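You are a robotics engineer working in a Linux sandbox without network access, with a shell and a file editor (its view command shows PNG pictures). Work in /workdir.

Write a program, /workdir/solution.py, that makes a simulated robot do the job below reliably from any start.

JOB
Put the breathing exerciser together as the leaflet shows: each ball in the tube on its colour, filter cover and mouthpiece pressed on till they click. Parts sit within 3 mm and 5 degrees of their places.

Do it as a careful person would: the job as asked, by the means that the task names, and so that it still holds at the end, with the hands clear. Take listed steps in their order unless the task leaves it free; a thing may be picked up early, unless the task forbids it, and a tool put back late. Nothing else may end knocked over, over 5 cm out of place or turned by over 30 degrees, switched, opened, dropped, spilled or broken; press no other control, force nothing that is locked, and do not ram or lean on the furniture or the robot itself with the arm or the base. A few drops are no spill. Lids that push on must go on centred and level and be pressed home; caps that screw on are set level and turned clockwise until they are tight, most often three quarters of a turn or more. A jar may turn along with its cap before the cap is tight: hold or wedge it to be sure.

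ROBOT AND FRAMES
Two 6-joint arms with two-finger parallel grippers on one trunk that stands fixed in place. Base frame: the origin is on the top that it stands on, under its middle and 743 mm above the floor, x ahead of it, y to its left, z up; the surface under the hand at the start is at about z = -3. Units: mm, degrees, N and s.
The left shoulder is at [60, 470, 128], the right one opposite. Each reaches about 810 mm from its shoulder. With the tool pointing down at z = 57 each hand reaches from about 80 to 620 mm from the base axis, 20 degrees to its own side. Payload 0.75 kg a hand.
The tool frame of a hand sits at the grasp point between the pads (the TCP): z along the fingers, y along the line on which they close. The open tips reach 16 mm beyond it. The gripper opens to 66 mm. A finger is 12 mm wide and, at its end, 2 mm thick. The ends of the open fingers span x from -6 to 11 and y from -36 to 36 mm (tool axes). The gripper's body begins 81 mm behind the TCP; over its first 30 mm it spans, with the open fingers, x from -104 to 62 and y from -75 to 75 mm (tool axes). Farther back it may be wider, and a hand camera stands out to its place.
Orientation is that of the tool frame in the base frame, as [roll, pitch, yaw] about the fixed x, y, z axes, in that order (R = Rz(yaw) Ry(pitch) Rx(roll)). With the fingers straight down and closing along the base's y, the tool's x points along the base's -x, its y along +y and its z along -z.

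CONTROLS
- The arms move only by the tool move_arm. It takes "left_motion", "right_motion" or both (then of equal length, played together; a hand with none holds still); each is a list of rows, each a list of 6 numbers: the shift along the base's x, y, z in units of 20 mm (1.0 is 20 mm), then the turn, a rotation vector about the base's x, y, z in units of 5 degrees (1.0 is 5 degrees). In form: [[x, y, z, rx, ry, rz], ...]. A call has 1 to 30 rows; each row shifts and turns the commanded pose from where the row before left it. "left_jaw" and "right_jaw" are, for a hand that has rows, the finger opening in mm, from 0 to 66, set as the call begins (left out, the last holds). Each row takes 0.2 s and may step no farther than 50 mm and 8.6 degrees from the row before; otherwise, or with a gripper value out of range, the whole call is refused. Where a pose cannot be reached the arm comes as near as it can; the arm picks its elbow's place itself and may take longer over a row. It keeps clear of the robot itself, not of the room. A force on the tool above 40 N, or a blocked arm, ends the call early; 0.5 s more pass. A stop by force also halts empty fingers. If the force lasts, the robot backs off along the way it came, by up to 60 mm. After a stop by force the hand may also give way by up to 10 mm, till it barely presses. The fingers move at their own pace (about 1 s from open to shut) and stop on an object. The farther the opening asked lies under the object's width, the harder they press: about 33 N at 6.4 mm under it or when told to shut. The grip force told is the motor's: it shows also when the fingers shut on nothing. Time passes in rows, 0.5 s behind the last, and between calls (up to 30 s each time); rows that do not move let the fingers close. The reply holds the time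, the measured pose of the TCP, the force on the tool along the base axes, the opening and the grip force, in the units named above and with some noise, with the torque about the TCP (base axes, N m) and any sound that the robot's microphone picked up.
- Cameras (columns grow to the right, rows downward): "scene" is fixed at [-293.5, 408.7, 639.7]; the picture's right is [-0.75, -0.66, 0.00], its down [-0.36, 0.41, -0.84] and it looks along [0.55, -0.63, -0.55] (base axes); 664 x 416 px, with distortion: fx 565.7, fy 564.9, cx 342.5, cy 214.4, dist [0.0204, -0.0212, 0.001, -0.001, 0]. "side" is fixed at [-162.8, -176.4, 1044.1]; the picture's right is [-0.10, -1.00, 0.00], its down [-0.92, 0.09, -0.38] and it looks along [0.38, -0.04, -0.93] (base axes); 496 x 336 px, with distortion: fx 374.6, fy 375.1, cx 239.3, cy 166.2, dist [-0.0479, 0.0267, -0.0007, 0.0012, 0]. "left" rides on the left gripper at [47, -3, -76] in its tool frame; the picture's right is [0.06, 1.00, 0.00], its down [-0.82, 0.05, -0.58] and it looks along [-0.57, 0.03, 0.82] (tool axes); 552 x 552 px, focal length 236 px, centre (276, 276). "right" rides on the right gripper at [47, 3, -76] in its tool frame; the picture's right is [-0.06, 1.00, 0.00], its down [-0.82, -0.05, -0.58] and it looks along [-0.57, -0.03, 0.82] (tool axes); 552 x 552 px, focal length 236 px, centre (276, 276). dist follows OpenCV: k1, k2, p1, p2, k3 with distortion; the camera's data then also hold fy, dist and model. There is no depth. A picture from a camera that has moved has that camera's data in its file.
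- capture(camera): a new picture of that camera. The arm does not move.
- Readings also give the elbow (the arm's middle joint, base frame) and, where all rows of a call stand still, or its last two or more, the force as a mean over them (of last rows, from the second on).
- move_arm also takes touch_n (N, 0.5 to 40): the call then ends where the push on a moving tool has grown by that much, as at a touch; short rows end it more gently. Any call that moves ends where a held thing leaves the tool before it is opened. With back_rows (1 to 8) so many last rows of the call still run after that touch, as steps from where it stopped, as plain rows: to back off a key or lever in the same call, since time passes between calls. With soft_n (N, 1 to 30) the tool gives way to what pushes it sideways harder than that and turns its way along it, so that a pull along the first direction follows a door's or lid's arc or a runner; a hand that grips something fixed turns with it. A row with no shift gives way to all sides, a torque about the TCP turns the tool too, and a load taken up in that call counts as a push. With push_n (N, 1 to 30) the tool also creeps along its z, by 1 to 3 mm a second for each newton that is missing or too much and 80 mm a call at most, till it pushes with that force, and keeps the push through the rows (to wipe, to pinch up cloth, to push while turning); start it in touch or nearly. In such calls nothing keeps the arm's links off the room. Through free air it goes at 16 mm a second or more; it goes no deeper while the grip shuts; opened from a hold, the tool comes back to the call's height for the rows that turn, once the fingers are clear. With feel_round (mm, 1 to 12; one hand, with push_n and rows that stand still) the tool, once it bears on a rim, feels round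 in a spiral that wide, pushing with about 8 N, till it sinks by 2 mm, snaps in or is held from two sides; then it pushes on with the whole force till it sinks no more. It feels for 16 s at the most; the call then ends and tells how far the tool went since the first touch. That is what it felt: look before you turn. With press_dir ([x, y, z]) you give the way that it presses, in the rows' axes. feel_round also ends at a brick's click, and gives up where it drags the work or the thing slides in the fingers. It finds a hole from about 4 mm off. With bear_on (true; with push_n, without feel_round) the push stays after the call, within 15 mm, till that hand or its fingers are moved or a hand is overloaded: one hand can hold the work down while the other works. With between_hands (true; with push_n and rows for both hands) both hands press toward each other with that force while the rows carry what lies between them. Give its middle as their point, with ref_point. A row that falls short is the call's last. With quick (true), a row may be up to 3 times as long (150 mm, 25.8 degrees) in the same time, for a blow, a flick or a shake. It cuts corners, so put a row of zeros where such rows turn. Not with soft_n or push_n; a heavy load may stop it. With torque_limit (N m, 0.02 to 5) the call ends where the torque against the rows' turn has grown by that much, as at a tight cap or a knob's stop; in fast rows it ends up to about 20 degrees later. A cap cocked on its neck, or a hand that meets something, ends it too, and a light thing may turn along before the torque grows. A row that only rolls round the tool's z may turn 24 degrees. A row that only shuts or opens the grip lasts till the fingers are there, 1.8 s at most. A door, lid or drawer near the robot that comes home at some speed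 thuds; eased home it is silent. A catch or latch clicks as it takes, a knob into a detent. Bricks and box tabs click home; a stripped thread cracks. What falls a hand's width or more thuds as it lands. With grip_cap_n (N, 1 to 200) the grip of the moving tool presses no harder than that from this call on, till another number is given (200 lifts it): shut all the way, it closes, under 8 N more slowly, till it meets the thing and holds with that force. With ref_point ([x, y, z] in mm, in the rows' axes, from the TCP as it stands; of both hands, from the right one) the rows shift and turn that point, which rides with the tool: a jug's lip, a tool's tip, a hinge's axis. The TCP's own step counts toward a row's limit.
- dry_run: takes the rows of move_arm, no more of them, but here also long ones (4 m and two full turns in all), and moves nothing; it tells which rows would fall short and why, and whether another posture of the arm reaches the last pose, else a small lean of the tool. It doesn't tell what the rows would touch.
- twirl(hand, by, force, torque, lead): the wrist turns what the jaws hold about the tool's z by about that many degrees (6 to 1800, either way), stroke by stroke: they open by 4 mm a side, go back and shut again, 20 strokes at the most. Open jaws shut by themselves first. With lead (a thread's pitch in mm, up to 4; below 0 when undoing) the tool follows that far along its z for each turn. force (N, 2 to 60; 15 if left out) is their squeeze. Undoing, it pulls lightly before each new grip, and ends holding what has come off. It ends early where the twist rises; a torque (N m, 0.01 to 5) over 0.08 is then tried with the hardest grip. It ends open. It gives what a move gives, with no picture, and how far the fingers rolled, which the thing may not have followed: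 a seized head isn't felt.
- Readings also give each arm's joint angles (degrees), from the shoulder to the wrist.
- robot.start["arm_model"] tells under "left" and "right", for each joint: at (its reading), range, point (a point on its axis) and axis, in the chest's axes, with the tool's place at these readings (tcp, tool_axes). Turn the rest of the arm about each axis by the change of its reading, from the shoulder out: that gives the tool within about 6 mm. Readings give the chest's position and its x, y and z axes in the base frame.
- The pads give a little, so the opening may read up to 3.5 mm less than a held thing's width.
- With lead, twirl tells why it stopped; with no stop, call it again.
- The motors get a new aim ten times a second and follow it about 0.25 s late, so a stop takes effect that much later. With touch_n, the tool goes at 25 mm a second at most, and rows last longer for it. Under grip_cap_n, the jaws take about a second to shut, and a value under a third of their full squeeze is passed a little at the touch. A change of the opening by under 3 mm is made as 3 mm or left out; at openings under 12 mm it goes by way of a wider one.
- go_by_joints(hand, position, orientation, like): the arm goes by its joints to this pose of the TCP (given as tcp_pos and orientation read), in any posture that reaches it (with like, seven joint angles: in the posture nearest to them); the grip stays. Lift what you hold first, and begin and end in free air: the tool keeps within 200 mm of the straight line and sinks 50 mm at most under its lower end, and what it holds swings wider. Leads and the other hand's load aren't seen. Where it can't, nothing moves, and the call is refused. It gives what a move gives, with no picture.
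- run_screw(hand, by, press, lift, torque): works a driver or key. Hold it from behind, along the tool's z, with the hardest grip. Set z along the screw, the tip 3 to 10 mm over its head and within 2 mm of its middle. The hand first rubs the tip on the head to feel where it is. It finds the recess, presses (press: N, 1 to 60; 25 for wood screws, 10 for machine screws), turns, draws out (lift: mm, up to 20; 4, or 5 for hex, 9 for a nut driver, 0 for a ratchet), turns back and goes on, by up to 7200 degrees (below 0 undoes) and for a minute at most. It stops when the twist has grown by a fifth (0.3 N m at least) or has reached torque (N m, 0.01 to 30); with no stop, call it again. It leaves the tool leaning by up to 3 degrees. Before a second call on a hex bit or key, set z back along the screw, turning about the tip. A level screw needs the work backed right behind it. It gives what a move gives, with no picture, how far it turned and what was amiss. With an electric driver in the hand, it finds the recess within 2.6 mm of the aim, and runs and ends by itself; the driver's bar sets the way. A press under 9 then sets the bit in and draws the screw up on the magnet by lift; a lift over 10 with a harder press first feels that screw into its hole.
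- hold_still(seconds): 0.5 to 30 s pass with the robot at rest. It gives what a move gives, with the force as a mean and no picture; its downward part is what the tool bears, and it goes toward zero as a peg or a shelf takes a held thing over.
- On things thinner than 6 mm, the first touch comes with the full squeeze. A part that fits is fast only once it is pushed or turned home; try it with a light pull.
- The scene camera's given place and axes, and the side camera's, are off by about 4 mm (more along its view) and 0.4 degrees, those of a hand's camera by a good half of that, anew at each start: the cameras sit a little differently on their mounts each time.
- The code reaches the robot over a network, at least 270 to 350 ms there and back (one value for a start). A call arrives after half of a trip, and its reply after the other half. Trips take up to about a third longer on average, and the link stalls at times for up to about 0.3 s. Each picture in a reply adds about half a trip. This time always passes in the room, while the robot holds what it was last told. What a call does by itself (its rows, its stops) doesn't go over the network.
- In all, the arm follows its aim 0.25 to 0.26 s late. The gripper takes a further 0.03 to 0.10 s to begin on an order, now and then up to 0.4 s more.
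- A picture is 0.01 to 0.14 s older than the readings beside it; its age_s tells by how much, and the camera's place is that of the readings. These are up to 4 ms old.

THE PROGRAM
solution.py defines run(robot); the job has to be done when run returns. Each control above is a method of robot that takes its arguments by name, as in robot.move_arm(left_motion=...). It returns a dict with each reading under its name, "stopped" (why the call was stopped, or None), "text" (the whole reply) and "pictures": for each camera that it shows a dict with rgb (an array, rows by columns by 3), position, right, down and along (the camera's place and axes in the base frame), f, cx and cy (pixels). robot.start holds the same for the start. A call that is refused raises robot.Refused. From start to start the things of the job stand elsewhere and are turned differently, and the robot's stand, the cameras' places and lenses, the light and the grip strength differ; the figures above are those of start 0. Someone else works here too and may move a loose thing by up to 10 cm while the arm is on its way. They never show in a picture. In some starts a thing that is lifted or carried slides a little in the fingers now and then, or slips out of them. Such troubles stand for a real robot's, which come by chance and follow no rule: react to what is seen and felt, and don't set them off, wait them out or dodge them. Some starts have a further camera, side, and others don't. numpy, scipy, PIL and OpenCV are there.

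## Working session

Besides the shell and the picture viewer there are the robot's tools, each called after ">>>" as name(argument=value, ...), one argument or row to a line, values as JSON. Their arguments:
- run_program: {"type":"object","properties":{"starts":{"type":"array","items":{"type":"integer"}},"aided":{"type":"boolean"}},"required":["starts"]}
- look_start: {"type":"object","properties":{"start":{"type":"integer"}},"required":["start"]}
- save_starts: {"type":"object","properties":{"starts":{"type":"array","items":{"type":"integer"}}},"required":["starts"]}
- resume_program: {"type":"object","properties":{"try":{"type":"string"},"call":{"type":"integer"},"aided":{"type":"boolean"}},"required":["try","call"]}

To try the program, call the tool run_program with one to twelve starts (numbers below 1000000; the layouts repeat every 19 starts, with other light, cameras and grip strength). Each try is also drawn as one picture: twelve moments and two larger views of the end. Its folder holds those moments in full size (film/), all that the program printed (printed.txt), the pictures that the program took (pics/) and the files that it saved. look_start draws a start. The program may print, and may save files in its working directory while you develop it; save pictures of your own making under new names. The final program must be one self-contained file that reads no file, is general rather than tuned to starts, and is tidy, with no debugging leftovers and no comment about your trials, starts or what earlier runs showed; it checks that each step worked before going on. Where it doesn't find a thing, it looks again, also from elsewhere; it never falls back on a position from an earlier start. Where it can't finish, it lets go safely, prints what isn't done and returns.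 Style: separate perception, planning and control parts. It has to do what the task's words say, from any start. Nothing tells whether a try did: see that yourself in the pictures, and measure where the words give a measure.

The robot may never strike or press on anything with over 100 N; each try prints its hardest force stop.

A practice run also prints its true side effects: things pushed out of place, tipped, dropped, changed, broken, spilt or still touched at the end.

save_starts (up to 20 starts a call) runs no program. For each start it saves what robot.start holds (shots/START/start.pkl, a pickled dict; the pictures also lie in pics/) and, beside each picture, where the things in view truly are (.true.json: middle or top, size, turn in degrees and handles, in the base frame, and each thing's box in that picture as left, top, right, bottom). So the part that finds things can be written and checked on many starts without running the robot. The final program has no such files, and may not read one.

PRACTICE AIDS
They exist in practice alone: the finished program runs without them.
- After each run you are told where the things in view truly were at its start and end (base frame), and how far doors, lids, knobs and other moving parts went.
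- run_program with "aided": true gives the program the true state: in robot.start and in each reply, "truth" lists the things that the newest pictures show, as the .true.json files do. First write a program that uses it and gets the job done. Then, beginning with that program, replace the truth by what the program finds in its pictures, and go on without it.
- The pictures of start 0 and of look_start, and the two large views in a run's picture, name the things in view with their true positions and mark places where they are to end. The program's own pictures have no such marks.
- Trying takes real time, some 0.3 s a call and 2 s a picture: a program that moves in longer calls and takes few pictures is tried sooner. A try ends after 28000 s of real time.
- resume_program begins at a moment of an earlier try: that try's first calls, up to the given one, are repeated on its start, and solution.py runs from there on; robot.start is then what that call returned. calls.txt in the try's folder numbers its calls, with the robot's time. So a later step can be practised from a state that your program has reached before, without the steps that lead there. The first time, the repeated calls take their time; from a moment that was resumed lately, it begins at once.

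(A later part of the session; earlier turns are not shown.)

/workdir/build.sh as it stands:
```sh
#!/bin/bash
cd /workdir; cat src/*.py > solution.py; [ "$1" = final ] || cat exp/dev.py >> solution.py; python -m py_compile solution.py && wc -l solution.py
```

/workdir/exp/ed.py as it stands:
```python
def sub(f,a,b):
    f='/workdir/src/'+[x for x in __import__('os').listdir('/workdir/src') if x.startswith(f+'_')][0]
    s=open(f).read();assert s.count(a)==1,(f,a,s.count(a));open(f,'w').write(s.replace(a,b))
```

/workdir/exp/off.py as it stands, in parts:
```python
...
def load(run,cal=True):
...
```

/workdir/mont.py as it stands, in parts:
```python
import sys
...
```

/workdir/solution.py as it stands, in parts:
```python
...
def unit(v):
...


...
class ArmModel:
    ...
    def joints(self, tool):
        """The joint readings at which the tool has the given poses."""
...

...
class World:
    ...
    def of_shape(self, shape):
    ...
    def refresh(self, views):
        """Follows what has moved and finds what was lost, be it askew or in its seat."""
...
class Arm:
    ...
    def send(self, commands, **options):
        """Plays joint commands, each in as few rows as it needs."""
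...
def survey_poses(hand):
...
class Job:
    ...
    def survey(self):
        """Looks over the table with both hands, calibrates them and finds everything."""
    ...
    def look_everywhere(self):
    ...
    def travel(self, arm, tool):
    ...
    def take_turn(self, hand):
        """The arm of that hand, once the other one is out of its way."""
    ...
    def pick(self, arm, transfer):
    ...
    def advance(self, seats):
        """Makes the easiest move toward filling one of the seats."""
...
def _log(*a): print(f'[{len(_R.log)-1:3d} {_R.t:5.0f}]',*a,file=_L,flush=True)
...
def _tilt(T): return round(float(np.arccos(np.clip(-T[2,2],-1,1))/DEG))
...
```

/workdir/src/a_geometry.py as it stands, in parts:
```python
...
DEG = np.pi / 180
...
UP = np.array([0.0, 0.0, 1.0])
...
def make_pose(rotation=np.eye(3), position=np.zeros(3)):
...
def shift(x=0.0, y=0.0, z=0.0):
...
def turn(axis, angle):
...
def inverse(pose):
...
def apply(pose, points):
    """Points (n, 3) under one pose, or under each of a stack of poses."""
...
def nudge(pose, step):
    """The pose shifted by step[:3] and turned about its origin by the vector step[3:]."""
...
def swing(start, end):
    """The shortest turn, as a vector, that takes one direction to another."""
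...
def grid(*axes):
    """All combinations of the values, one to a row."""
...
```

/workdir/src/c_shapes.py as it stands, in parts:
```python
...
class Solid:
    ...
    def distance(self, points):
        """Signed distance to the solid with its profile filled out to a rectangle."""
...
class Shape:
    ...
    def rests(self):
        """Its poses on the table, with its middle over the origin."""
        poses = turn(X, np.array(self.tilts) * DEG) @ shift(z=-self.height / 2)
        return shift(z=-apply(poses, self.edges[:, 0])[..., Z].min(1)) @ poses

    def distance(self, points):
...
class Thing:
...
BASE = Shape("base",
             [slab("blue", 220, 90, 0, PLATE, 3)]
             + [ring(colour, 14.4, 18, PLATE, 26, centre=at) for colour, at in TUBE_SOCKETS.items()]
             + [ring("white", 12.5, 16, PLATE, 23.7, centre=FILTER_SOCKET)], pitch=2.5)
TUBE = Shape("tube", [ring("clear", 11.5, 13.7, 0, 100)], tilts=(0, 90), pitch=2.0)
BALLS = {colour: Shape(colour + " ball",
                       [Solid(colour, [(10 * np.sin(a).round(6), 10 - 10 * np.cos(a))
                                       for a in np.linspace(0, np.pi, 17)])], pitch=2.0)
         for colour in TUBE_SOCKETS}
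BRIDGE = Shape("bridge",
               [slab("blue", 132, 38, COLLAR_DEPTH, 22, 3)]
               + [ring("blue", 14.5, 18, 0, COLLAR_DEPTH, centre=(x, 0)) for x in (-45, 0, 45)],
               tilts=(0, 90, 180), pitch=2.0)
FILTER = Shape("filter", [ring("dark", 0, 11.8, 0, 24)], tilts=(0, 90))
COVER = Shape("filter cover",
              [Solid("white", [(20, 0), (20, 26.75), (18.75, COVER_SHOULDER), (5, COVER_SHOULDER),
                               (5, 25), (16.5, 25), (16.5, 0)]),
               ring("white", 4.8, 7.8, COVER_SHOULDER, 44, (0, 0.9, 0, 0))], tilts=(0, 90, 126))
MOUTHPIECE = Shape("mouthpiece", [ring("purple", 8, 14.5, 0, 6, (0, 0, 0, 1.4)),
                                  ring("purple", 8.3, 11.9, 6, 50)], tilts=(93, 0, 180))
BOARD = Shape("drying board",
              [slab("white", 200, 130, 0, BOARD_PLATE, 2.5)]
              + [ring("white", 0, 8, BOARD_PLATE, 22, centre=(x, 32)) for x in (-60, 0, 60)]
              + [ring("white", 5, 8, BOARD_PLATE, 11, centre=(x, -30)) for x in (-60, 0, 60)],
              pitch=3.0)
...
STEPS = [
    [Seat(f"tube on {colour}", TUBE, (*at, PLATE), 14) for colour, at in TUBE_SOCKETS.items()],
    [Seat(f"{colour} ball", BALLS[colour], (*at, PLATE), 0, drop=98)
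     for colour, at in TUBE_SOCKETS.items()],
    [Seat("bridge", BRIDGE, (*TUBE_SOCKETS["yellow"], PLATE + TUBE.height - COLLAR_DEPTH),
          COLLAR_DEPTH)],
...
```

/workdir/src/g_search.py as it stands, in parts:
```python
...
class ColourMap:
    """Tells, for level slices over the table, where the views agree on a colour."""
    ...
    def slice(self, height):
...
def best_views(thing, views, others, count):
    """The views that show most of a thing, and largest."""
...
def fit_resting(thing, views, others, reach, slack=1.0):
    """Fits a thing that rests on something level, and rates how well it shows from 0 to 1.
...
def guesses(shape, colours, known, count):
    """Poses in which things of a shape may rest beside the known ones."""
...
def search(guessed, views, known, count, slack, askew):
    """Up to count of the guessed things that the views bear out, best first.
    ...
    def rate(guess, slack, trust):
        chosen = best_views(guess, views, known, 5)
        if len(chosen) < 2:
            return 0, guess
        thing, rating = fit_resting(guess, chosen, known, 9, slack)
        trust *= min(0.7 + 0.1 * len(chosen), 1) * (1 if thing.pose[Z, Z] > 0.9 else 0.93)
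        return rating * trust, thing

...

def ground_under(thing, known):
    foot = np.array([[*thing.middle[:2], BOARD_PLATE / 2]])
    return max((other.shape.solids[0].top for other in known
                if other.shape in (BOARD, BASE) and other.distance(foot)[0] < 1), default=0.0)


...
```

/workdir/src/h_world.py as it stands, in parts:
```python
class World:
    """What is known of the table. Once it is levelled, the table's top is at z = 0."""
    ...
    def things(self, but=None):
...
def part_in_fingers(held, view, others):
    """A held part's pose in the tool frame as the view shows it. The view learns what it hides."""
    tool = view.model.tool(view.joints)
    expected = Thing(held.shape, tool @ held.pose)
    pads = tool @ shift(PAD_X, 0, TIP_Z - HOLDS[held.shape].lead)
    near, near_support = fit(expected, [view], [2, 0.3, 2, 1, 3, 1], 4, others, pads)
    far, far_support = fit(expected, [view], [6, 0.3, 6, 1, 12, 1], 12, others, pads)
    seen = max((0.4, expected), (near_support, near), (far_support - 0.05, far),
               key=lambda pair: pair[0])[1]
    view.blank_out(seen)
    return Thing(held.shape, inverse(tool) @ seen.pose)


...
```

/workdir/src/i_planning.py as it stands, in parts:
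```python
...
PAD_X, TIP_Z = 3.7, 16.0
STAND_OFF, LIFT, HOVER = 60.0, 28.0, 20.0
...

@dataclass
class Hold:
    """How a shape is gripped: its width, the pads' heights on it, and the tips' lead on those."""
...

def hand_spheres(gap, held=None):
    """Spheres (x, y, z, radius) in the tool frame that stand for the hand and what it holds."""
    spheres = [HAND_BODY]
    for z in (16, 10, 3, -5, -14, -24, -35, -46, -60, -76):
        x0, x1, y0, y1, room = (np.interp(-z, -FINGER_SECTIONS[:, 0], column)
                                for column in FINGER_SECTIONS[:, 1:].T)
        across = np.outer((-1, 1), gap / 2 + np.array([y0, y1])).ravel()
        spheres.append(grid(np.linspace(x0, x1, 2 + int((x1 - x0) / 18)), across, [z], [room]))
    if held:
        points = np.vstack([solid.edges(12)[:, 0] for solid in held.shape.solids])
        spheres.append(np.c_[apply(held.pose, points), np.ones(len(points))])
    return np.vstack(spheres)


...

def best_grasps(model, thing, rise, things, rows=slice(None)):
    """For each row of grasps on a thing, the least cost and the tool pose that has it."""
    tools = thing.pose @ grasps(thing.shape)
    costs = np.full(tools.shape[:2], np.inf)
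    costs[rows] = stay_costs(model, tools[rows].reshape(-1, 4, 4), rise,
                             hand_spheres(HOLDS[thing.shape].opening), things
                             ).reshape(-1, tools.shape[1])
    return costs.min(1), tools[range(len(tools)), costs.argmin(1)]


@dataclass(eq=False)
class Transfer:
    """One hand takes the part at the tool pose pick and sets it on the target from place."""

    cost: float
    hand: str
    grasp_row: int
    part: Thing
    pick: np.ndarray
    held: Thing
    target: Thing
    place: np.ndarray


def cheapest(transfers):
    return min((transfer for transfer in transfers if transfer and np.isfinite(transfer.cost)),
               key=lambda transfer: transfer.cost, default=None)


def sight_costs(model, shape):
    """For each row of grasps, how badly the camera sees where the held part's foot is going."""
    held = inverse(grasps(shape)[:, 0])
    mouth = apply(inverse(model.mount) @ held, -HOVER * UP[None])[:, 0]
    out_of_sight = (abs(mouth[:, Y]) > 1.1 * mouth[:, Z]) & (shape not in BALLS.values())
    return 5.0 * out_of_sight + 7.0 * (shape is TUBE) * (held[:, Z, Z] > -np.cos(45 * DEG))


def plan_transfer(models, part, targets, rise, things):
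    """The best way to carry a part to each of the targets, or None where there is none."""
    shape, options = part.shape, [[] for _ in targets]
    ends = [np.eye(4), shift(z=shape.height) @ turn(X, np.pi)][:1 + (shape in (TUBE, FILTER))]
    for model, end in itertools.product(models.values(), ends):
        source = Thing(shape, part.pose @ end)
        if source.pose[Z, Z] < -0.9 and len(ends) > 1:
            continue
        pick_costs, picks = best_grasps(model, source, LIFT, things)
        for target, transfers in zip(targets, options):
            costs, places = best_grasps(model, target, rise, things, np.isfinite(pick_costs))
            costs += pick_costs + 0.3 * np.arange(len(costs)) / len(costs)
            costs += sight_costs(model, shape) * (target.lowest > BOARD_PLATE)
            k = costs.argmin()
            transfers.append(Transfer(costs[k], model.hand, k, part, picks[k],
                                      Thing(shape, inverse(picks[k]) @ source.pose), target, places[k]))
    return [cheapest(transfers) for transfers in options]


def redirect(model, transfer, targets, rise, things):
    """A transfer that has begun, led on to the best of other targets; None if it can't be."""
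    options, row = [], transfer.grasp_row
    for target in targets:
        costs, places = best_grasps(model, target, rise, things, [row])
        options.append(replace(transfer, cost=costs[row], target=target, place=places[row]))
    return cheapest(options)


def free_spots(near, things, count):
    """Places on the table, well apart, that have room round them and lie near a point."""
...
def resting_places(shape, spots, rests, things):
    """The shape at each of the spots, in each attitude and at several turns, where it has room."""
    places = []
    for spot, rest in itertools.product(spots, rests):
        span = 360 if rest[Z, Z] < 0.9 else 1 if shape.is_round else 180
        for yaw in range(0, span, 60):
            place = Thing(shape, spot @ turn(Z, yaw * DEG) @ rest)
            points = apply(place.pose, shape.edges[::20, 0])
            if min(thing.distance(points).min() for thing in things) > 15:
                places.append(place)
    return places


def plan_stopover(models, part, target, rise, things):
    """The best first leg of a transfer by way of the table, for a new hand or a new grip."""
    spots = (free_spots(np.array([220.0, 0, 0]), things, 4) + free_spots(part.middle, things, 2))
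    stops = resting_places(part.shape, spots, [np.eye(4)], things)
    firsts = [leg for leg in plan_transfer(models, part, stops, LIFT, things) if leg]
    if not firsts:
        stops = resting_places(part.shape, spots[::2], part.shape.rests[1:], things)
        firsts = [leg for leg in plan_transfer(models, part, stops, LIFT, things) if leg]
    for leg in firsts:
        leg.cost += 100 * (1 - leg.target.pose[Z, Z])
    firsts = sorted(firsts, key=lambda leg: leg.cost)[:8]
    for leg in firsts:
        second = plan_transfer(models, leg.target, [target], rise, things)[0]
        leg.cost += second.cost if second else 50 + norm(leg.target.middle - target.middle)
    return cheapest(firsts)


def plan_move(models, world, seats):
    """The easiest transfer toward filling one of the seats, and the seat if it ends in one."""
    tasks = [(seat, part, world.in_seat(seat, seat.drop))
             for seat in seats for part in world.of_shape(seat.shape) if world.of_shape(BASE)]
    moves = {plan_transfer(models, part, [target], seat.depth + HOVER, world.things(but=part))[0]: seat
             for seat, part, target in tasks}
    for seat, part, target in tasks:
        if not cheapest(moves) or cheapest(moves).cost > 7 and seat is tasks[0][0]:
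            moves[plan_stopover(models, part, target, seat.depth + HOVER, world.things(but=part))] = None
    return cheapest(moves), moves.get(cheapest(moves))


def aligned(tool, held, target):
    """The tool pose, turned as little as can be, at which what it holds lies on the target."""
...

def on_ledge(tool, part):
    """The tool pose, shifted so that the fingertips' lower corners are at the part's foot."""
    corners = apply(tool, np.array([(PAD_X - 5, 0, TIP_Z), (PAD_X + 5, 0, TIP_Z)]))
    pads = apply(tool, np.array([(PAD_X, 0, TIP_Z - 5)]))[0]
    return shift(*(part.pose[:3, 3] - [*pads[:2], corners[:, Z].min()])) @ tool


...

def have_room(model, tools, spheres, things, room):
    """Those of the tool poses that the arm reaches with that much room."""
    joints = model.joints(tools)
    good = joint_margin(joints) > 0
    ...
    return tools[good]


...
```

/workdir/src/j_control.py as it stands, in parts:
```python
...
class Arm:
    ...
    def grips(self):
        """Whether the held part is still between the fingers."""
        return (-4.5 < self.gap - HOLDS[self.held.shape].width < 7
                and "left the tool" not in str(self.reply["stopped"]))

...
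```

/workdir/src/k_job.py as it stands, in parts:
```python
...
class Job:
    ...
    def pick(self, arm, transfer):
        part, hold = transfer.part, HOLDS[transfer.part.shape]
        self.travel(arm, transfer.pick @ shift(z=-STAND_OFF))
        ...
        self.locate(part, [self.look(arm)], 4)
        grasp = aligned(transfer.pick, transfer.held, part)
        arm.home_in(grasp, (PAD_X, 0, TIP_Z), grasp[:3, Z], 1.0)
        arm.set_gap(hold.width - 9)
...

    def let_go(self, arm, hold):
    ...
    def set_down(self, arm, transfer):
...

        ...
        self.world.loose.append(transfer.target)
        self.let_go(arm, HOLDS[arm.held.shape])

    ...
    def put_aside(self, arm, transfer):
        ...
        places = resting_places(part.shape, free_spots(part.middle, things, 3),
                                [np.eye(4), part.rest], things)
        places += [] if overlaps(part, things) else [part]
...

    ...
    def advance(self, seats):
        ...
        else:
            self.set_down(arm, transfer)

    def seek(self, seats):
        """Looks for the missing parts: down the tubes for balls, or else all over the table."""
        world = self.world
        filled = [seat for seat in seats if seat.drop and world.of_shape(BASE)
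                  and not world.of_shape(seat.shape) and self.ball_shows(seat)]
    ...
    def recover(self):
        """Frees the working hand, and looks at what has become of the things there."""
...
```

```bash
cd /workdir && python - <<'E'
exec(open('exp/ed.py').read())
s=open('src/i_planning.py').read()
a=s.index('@dataclass\nclass Hold:');b=s.index('def hand_spheres')
s=s[:a]+'''@dataclass(eq=False)
class Hold:
    """How a shape is gripped: its width, the pads' heights on it, and the tips' lead on those.

    The heights and the tool's pitches hold for the shape as it rests at tilt degrees.
    """

    shape: Shape
    width: float
    heights: tuple
    lead: float
    pitches: tuple = tuple(range(-110, 111, 10))
    tilt: int = 0

    @property
    def opening(self):
        return self.width + 15

    @cached_property
    def grasps(self):
        """Tool poses on the shape. Those in one row differ only by a symmetry of the shape."""
        spins = np.arange(0, 360, 15 if self.shape.is_round else 180) * DEG
        height, pitch = grid(self.heights, self.pitches).T[:, :, None]
        poses = (inverse(self.shape.grounded(turn(X, self.tilt * DEG))) @ shift(z=height)
                 @ turn(Z, spins) @ turn(Y, np.pi + pitch * DEG) @ shift(-PAD_X, 0, self.lead - TIP_Z))
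        if self.shape in BALLS.values():
            return poses.reshape(1, -1, 4, 4)
        return poses.reshape(-1, 1, 4, 4) if self.tilt == 90 else poses


HOLDS = {hold.shape: hold for hold in (
    Hold(TUBE, 28, (85, 65, 45), 8), Hold(BRIDGE, 38, (18,), 6), Hold(FILTER, 24, (20.5,), 4),
    Hold(COVER, 40, (19,), 8), Hold(MOUTHPIECE, 24, (25, 36), 7),
    *(Hold(ball, 20, (10,), 5) for ball in BALLS.values()))}
# For a bridge on its side or back: the grip, and the lean from which it tips on to its feet.
TIP_OVERS = {90: (Hold(BRIDGE, 22, (32,), 8, (-20, 0, 20), tilt=90), turn(X, 42 * DEG)),
             180: (Hold(BRIDGE, 38, (11,), 4, (-40, -45, -50), tilt=180), turn(Y, 78 * DEG))}


@dataclass(eq=False)
class Held(Thing):
    """A part between the fingers. Its pose is in the tool frame."""

    hold: Hold


'''+s[b:]
open('src/i_planning.py','w').write(s)
sub('c','''        """Its poses on the table, with its middle over the origin."""
        poses = turn(X, np.array(self.tilts) * DEG) @ shift(z=-self.height / 2)
        return shift(z=-apply(poses, self.edges[:, 0])[..., Z].min(1)) @ poses
''','''        return [self.grounded(turn(X, tilt * DEG)) for tilt in self.tilts]

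    def grounded(self, attitude):
        """Its pose on the table in an attitude, with its middle over the origin."""
        pose = attitude @ shift(z=-self.height / 2)
        return shift(z=-apply(pose, self.edges[:, 0])[:, Z].min()) @ pose
''')
sub('i','''def best_grasps(model, thing, rise, things, rows=slice(None)):
    """For each row of grasps on a thing, the least cost and the tool pose that has it."""
    tools = thing.pose @ grasps(thing.shape)''','''def best_grasps(model, hold, thing, rise, things, rows=slice(None)):
    """For each row of grasps on a thing, the least cost and the tool pose that has it."""
    tools = thing.pose @ hold.grasps''')
sub('i','''hand_spheres(HOLDS[thing.shape].opening), things
                             ).reshape''','''hand_spheres(hold.opening), things).reshape''')
sub('i','''    held: Thing
    target''','''    held: Held
    target''')
sub('i','def sight_costs(model, shape):','def sight_costs(model, hold):')
sub('i','    held = inverse(grasps(shape)[:, 0])','    shape, held = hold.shape, inverse(hold.grasps[:, 0])')
sub('i','def plan_transfer(models, part, targets, rise, things):','def plan_transfer(models, part, targets, rise, things, hold=None):')
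sub('i','shape, options = part.shape, [[] for _ in targets]','shape, hold, options = part.shape, hold or HOLDS[part.shape], [[] for _ in targets]')
sub('i','best_grasps(model, source,','best_grasps(model, hold, source,')
sub('i','best_grasps(model, target, rise, things, np','best_grasps(model, hold, target, rise, things, np')
sub('i','sight_costs(model, shape)','sight_costs(model, hold)')
sub('i','''            transfers.append(Transfer(costs[k], model.hand, k, part, picks[k],
                                      Thing(shape, inverse(picks[k]) @ source.pose), target, places[k]))''','''            held = Held(shape, inverse(picks[k]) @ source.pose, hold)
            transfers.append(Transfer(costs[k], model.hand, k, part, picks[k], held, target, places[k]))''')
sub('i','best_grasps(model, target, rise, things, [row])','best_grasps(model, transfer.held.hold, target, rise, things, [row])')
sub('i','part.shape.rests[1:], things)','part.shape.rests[:2], things)')
sub('i','''def plan_move(models, world, seats):''','''def plan_tip_over(models, bridge, things):
    """A transfer at whose end an overturned bridge tips on to its feet."""
    hold, lean = TIP_OVERS[180 if bridge.pose[Z, Z] < -0.7 else 90]
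    spots = free_spots(bridge.middle, things, 4) + free_spots(np.array([300.0, -200, 0]), things, 4)
    stops = [stop for stop in resting_places(BRIDGE, spots, [BRIDGE.grounded(lean)], things)
             if has_room(tipped(stop), things)]
    return cheapest(plan_transfer(models, bridge, stops, LIFT, things, hold))


def tipped(thing):
    """A leaning thing, once it has tipped upright about its lowest edge."""
    edges = apply(thing.pose, thing.shape.edges[:, 0])
    hinge = make_pose(position=edges[edges[:, Z].argmin()])
    fall = np.r_[0, 0, 0, swing(thing.pose[:3, Z], UP)]
    return Thing(thing.shape, nudge(hinge, fall) @ inverse(hinge) @ thing.pose)


def plan_move(models, world, seats):''')
sub('i','''    moves = {plan_transfer(''','''    for _, part, _ in tasks:
        if part.shape is BRIDGE and part.pose[Z, Z] < 0.7:
            return plan_tip_over(models, part, world.things(but=part)), None
    moves = {plan_transfer(''')
sub('i','''        for yaw in range(0, span, 60):
            place = Thing(shape, spot @ turn(Z, yaw * DEG) @ rest)
            points = apply(place.pose, shape.edges[::20, 0])
            if min(thing.distance(points).min() for thing in things) > 15:
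                places.append(place)
    return places
''','''        places += [Thing(shape, spot @ turn(Z, yaw * DEG) @ rest) for yaw in range(0, span, 60)]
    return [place for place in places if has_room(place, things)]


def has_room(thing, others):
    points = apply(thing.pose, thing.shape.edges[::20, 0])
    return min(other.distance(points).min() for other in others) > 15
''')
sub('i','''def on_ledge(''','''def off_ground(tool, gap, ground):
    """The tool pose, raised as far as it takes to keep the fingertips clear of the ground."""
    tips = apply(tool, grid((PAD_X - 5, PAD_X + 5), (-gap / 2, gap / 2), [TIP_Z]))
    return shift(z=max(ground + 3 - tips[:, Z].min(), 0)) @ tool


def on_ledge(''')
s=open('src/i_planning.py').read().replace('have_room(','within_reach(');open('src/i_planning.py','w').write(s)
sub('h','HOLDS[held.shape].lead','held.hold.lead')
sub('h','return Thing(held.shape, inverse(tool) @ seen.pose)','return replace(held, pose=inverse(tool) @ seen.pose)')
sub('j','HOLDS[self.held.shape].width','self.held.hold.width')
sub('k','part, hold = transfer.part, HOLDS[transfer.part.shape]','part, hold = transfer.part, transfer.held.hold')
sub('k','''        grasp = aligned(transfer.pick, transfer.held, part)
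''','''        grasp = off_ground(aligned(transfer.pick, transfer.held, part), hold.opening,
                           ground_under(part, self.world.things(but=part)))
''')
sub('k','self.let_go(arm, HOLDS[arm.held.shape])','self.let_go(arm, arm.held.hold)')
sub('k','''            self.set_down(arm, transfer)

''','''            self.set_down(arm, transfer)
            if transfer.held.hold.tilt:
                self.world.loose.remove(transfer.target)
                self.recover()

''')
sub('k','''                                [np.eye(4), part.rest], things)''','''                                part.shape.rests[:2] + [part.rest], things)''')
sub('g','''        trust *= min(0.7''','''        if askew and is_sunken(thing, known):
            return 0, guess
        trust *= min(0.7''')
sub('g','''def ground_under(''','''def is_sunken(thing, known):
    """Whether a thing would reach into the table or into a plate that lies on it."""
    points = apply(thing.pose, thing.shape.edges[::5, 0])
    return thing.lowest < -4 or any(np.mean(other.distance(points) < -2.5) > 0.03
                                    for other in known if other.shape in (BOARD, BASE))


def ground_under(''')
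E
grep -n "rests" src/*.py | cut -c1-140
cat > exp/t_br.py <<'E'
exec(open('/workdir/exp/off.py').read())
for run,i in (('015_start17',258),('015_start3',355),('015_start5',289),('015_start12',324),('015_start16',315),('015_start18',448),('015_start2',316),('015_start6',333)):
    views,models,tr,notes=load(run);vs=[v for v in views if i<v.index<i+14];W=World();b=[n for n in notes if n['shape']=='exerciser' and n['views'][0]<i][-1]
    W.loose=[Thing(BASE,b['p1'])];W.seated=STEPS[0]+STEPS[1];K=W.things();o={}
    f=search(guesses(BRIDGE,ColourMap(vs),K,1),vs,K,1,1.5,True)
    for g in guesses(BRIDGE,ColourMap(vs),K,0):
        t,r=fit_resting(g,best_views(g,vs,K,5),K,9,1.5);k=round(g.pose[2,2]);o[k]=max(o.get(k,(0,)),(round(float(r),2),round(float(t.lowest))))
    print(run,[(t.middle,t.pose[2,2].round(2)) for t in f],o)
E
python exp/t_br.py
```

```text
src/c_shapes.py:138:    def rests(self):
src/c_shapes.py:165:        return max(self.shape.rests, key=lambda rest: -abs(np.arccos(0.999 * rest[Z, Z])
src/g_search.py:117:    """Fits a thing that rests on something level, and rates how well it shows from 0 to 1.
src/g_search.py:128:    for rest in shape.rests:
src/h_world.py:28:        for pot in ColourMap(views).candidates(POT, POT.rests[0], self.fixtures, 1):
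src/h_world.py:114:    """The pose nearest to a thing's in which it rests on level ground of the given height."""
src/i_planning.py:20:    The heights and the tool's pitches hold for the shape as it rests at tilt degrees.
src/i_planning.py:188:def resting_places(shape, spots, rests, things):
src/i_planning.py:191:    for spot, rest in itertools.product(spots, rests):
src/i_planning.py:208:        stops = resting_places(part.shape, spots[::2], part.shape.rests[:2], things)
src/k_job.py:253:                                part.shape.rests[:2] + [part.rest], things)
015_start17 [(array([ 445.63, -338.3 ,   10.3 ]), np.float64(-1.0))] {1: (0.71, -10), 0: (0.45, -1), -1: (0.66, -1)}
015_start3 [(array([ 337.89, -299.81,   10.78]), np.float64(-1.0))] {1: (0.7, -9), 0: (0.34, -1), -1: (0.62, -1)}
015_start5 [(array([ 342.24, -144.6 ,   11.08]), np.float64(-1.0))] {1: (0.74, -9), 0: (0.34, -3), -1: (0.66, 0)}
015_start12 [(array([ 283.  , -140.55,   10.8 ]), np.float64(-1.0))] {1: (0.85, -8), 0: (0.39, 4), -1: (0.74, 0)}
015_start16 [(array([ 339.36, -198.64,   11.72]), np.float64(1.0))] {1: (0.88, 1), 0: (0.27, 4), -1: (0.15, 4)}
015_start18 [(array([ 468.85, -239.49,   10.65]), np.float64(1.0))] {1: (0.87, -1), 0: (0.38, 0), -1: (0.22, 1)}
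015_start2 [(array([ 353.39, -369.35,   11.85]), np.float64(1.0))] {1: (0.81, 1), 0: (0.28, 1), -1: (0.21, 3)}
015_start6 [(array([ 467.8 , -161.73,    9.99]), np.float64(1.0))] {1: (0.9, -1), 0: (0.33, -2), -1: (0.27, 2)}
```

```bash
cd /workdir && cat > exp/e_flip.py <<'E'

def _assemble(j):
    j.survey();rng=np.random.default_rng(1);w=j.world;out=[]
    def true_tilt(): return [t['tilt'] for n,k,r in _R.log[::-1] if n=='capture' for t in r['truth'] if 'bridge' in t['name']][0]
    for n in range(11):
        try:
            B=w.of_shape(BRIDGE)
            if not B: out.append(f'lost({true_tilt()})');w.refresh(j.look_everywhere());continue
            out.append(f'{180-_tilt(B[0].pose)}({true_tilt()})')
            if B[0].pose[2,2]<.7: j.advance(STEPS[2]);continue
            tr,seat=plan_move(j.models,w,STEPS[2]);arm,j.transfer=j.take_turn(tr.hand),tr;j.pick(arm,tr)
            spot=free_spots(np.array([330,-260.,0]),w.things(),3)[rng.integers(3)][:3,3];d=unit(np.r_[rng.normal(size=2),0])
            T=make_pose(survey_poses(arm.hand)[0][:3,:3]@turn(Z,rng.uniform(-1,1))[:3,:3],spot+[0,0,rng.uniform(120,175)]-60*d)
            j.travel(arm,T);Q=arm.model.joints(make_pose(position=np.outer(np.arange(1,6)*rng.uniform(10,30),d))@T);Q=Q+arm.command-arm.joints
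            arm.send(Q[:1]);arm.held=None;arm.send(Q[1:],**{arm.hand+'_jaw':46.});_log('INJECT');j.recover()
        except Setback as e: out.append(f'[{e}]');j.recover()
    print(*out)
Job.assemble=_assemble
E
./build.sh; cat exp/e_flip.py >> solution.py
```

```text
2167 solution.py
```

>>> run_program(
  starts=[17,5,18,4],
  aided=true,
)

```text
start 17: the program ran to its end; ended at 161 s after 72 calls; force stops 0; side effects: none; picture: runs/016_start17/film.png
truly, at the start (base frame, mm): exerciser base middle [212.0, -194.0, 5.0], turned -101.0 degrees; clear tube middle [331.0, -120.0, 42.0], turned -177.0 degrees; red ball middle [535.0, 154.0, 2.0], turned -112.0 degrees; clear tube middle [393.0, 76.0, 50.0], turned 161.0 degrees; yellow ball middle [454.0, -221.0, 2.0], turned -84.0 degrees; clear tube middle [174.0, -42.0, 42.0], turned -8.0 degrees; green ball middle [340.0, -61.0, 2.0], turned 11.0 degrees; top bridge middle [443.0, -445.0, 3.0], turned 50.0 degrees; filter middle [385.0, -103.0, 4.0], turned -27.0 degrees; filter cover middle [215.0, -389.0, 14.0], turned -10.0 degrees; mouthpiece middle [376.0, -319.0, 5.0], turned 113.0 degrees; drying board middle [371.0, 147.0, 3.0], turned -78.0 degrees; exerciser leaflet middle [596.0, -117.0, 124.0], turned -87.0 degrees
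truly, at the end (base frame, mm): exerciser base middle [212.0, -194.0, 5.0], turned -101.0 degrees; clear tube middle [331.0, -120.0, 42.0], turned -177.0 degrees; red ball middle [535.0, 154.0, 2.0], turned -112.0 degrees; clear tube middle [393.0, 76.0, 50.0], turned 161.0 degrees; yellow ball middle [454.0, -221.0, 2.0], turned -84.0 degrees; clear tube middle [174.0, -42.0, 42.0], turned -8.0 degrees; green ball middle [340.0, -61.0, 2.0], turned 11.0 degrees; top bridge middle [255.0, -373.0, 3.0], turned -52.0 degrees; filter middle [385.0, -103.0, 4.0], turned -27.0 degrees; filter cover middle [209.0, -394.0, 14.0], turned -10.0 degrees; mouthpiece middle [376.0, -319.0, 5.0], turned 113.0 degrees; exerciser leaflet middle [596.0, -117.0, 124.0], turned -87.0 degrees; pot of basil middle [573.0, 423.0, 117.0], turned -75.0 degrees
Traceback (most recent call last):
  File "solution.py", line 2164, in run
    try: _run0(_R)
         ~~~~~^^^^
  File "solution.py", line 2096, in run
    job.assemble()
    ~~~~~~~~~~~~^^
  File "solution.py", line 2178, in _assemble
    tr,seat=plan_move(j.models,w,STEPS[2]);arm,j.transfer=j.take_turn(tr.hand),tr;j.pick(arm,tr)
                                                                      ^^^^^^^
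AttributeError: 'NoneType' object has no attribute 'hand'

start 5: the program ran to its end; ended at 361 s after 179 calls; force stops 0; side effects: none; picture: runs/016_start5/film.png
truly, at the start (base frame, mm): exerciser base middle [240.0, 79.0, 7.0], turned -140.0 degrees; clear tube middle [314.0, 293.0, 44.0], turned 29.0 degrees; red ball middle [257.0, 314.0, 4.0], turned 53.0 degrees; clear tube middle [496.0, 403.0, 52.0], turned 123.0 degrees; yellow ball middle [407.0, 89.0, 4.0], turned 105.0 degrees; clear tube middle [485.0, 321.0, 52.0], turned -151.0 degrees; green ball middle [459.0, 176.0, 4.0], turned -55.0 degrees; top bridge middle [299.0, -255.0, 5.0], turned -116.0 degrees; filter middle [427.0, 2.0, 6.0], turned 48.0 degrees; filter cover middle [373.0, -127.0, 16.0], turned 174.0 degrees; mouthpiece middle [176.0, -259.0, 7.0], turned -89.0 degrees; drying board middle [432.0, 339.0, 5.0], turned -98.0 degrees; exerciser leaflet middle [588.0, 44.0, 126.0], turned -95.0 degrees
truly, at the end (base frame, mm): exerciser base middle [240.0, 79.0, 7.0], turned -140.0 degrees; clear tube middle [314.0, 293.0, 44.0], turned 29.0 degrees; red ball middle [257.0, 314.0, 4.0], turned 53.0 degrees; clear tube middle [496.0, 403.0, 52.0], turned 123.0 degrees; yellow ball middle [407.0, 89.0, 4.0], turned 105.0 degrees; clear tube middle [485.0, 321.0, 52.0], turned -151.0 degrees; green ball middle [459.0, 176.0, 4.0], turned -55.0 degrees; top bridge middle [357.0, -172.0, 5.0], turned -44.0 degrees; filter middle [427.0, 2.0, 6.0], turned 48.0 degrees; filter cover middle [375.0, -125.0, 16.0], turned 175.0 degrees; mouthpiece middle [176.0, -259.0, 7.0], turned -89.0 degrees; drying board middle [432.0, 339.0, 5.0], turned -98.0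 degrees
Traceback (most recent call last):
  File "solution.py", line 2164, in run
    try: _run0(_R)
         ~~~~~^^^^
  File "solution.py", line 2096, in run
    job.assemble()
    ~~~~~~~~~~~~^^
  File "solution.py", line 2178, in _assemble
    tr,seat=plan_move(j.models,w,STEPS[2]);arm,j.transfer=j.take_turn(tr.hand),tr;j.pick(arm,tr)
                                                                      ^^^^^^^
AttributeError: 'NoneType' object has no attribute 'hand'

start 18: the program ran to its end; ended at 650 s after 360 calls; force stops 0; side effects: none; picture: runs/016_start18/film.png
truly, at the start (base frame, mm): exerciser base middle [187.0, -12.0, 8.0], turned -131.0 degrees; clear tube middle [232.0, 314.0, 45.0], turned 107.0 degrees; red ball middle [472.0, -3.0, 5.0], turned -58.0 degrees; clear tube middle [354.0, 418.0, 45.0], turned 158.0 degrees; yellow ball middle [376.0, 282.0, 13.0], turned -59.0 degrees; clear tube middle [604.0, 320.0, 45.0], turned -15.0 degrees; green ball middle [537.0, 285.0, 5.0], turned -46.0 degrees; top bridge middle [521.0, -309.0, 6.0], turned 37.0 degrees; filter middle [343.0, 48.0, 7.0], turned 116.0 degrees; filter cover middle [359.0, -11.0, 17.0], turned 53.0 degrees; mouthpiece middle [376.0, -220.0, 9.0], turned 167.0 degrees; drying board middle [408.0, 247.0, 6.0], turned -88.0 degrees; exerciser leaflet middle [642.0, 16.0, 128.0], turned -87.0 degrees; pot of basil middle [619.0, 556.0, 120.0], turned -75.0 degrees
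truly, at the end (base frame, mm): exerciser base middle [187.0, -12.0, 8.0], turned -131.0 degrees; clear tube middle [232.0, 314.0, 45.0], turned 107.0 degrees; red ball middle [472.0, -3.0, 5.0], turned -58.0 degrees; clear tube middle [354.0, 418.0, 45.0], turned 158.0 degrees; yellow ball middle [376.0, 282.0, 13.0], turned -59.0 degrees; clear tube middle [604.0, 320.0, 45.0], turned -15.0 degrees; green ball middle [537.0, 285.0, 5.0], turned -46.0 degrees; top bridge middle [314.0, -254.0, 6.0], turned -121.0 degrees; filter middle [343.0, 48.0, 7.0], turned 116.0 degrees; filter cover middle [359.0, -11.0, 17.0], turned 53.0 degrees; mouthpiece middle [382.0, -162.0, 9.0], turned -88.0 degrees; drying board middle [408.0, 247.0, 6.0], turned -88.0 degrees; pot of basil middle [619.0, 556.0, 120.0], turned -75.0 degrees
0(0) 0(0) 0(0) 0(0) 0(0) 90(90) 0(0) 90(90) 1(0) 180(0) [the bridge slipped out] 90(90)
Not done: tube on red, tube on yellow, tube on green, red ball, yellow ball, green ball, bridge, filter, filter cover, mouthpiece.

start 4: the program ran to its end; ended at 611 s after 327 calls; force stops 0; side effects: none; picture: runs/016_start4/film.png
truly, at the start (base frame, mm): exerciser base middle [385.0, -65.0, 11.0], turned -96.0 degrees; clear tube middle [274.0, 14.0, 48.0], turned 1.0 degrees; red ball middle [531.0, 5.0, 8.0], turned 149.0 degrees; clear tube middle [502.0, -73.0, 48.0], turned -23.0 degrees; yellow ball middle [370.0, 179.0, 8.0], turned 155.0 degrees; clear tube middle [371.0, 93.0, 48.0], turned -68.0 degrees; green ball middle [636.0, 152.0, 8.0], turned 46.0 degrees; top bridge middle [522.0, -450.0, 9.0], turned 58.0 degrees; filter middle [460.0, -144.0, 10.0], turned -123.0 degrees; filter cover middle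 [331.0, -275.0, 20.0], turned -90.0 degrees; mouthpiece middle [222.0, -145.0, 11.0], turned -169.0 degrees; drying board middle [491.0, 176.0, 9.0], turned -95.0 degrees; exerciser leaflet middle [667.0, -90.0, 130.0], turned -95.0 degrees
truly, at the end (base frame, mm): exerciser base middle [385.0, -65.0, 11.0], turned -96.0 degrees; clear tube middle [274.0, 14.0, 48.0], turned 1.0 degrees; red ball middle [531.0, 5.0, 8.0], turned 149.0 degrees; clear tube middle [502.0, -73.0, 48.0], turned -23.0 degrees; yellow ball middle [370.0, 179.0, 8.0], turned 155.0 degrees; clear tube middle [371.0, 93.0, 48.0], turned -68.0 degrees; green ball middle [636.0, 152.0, 8.0], turned 46.0 degrees; top bridge middle [244.0, -286.0, 9.0], turned -42.0 degrees; filter middle [460.0, -144.0, 10.0], turned -123.0 degrees; filter cover middle [338.0, -279.0, 20.0], turned -95.0 degrees; mouthpiece middle [222.0, -145.0, 11.0], turned -169.0 degrees
0(0) 1(0) 0(0) 0(0) [the bridge isn't where it was] 0(0) 0(0) 0(0) 0(0) 0(0) 0(0) 0(0)
Not done: tube on red, tube on yellow, tube on green, red ball, yellow ball, green ball, bridge, filter, filter cover, mouthpiece.
```

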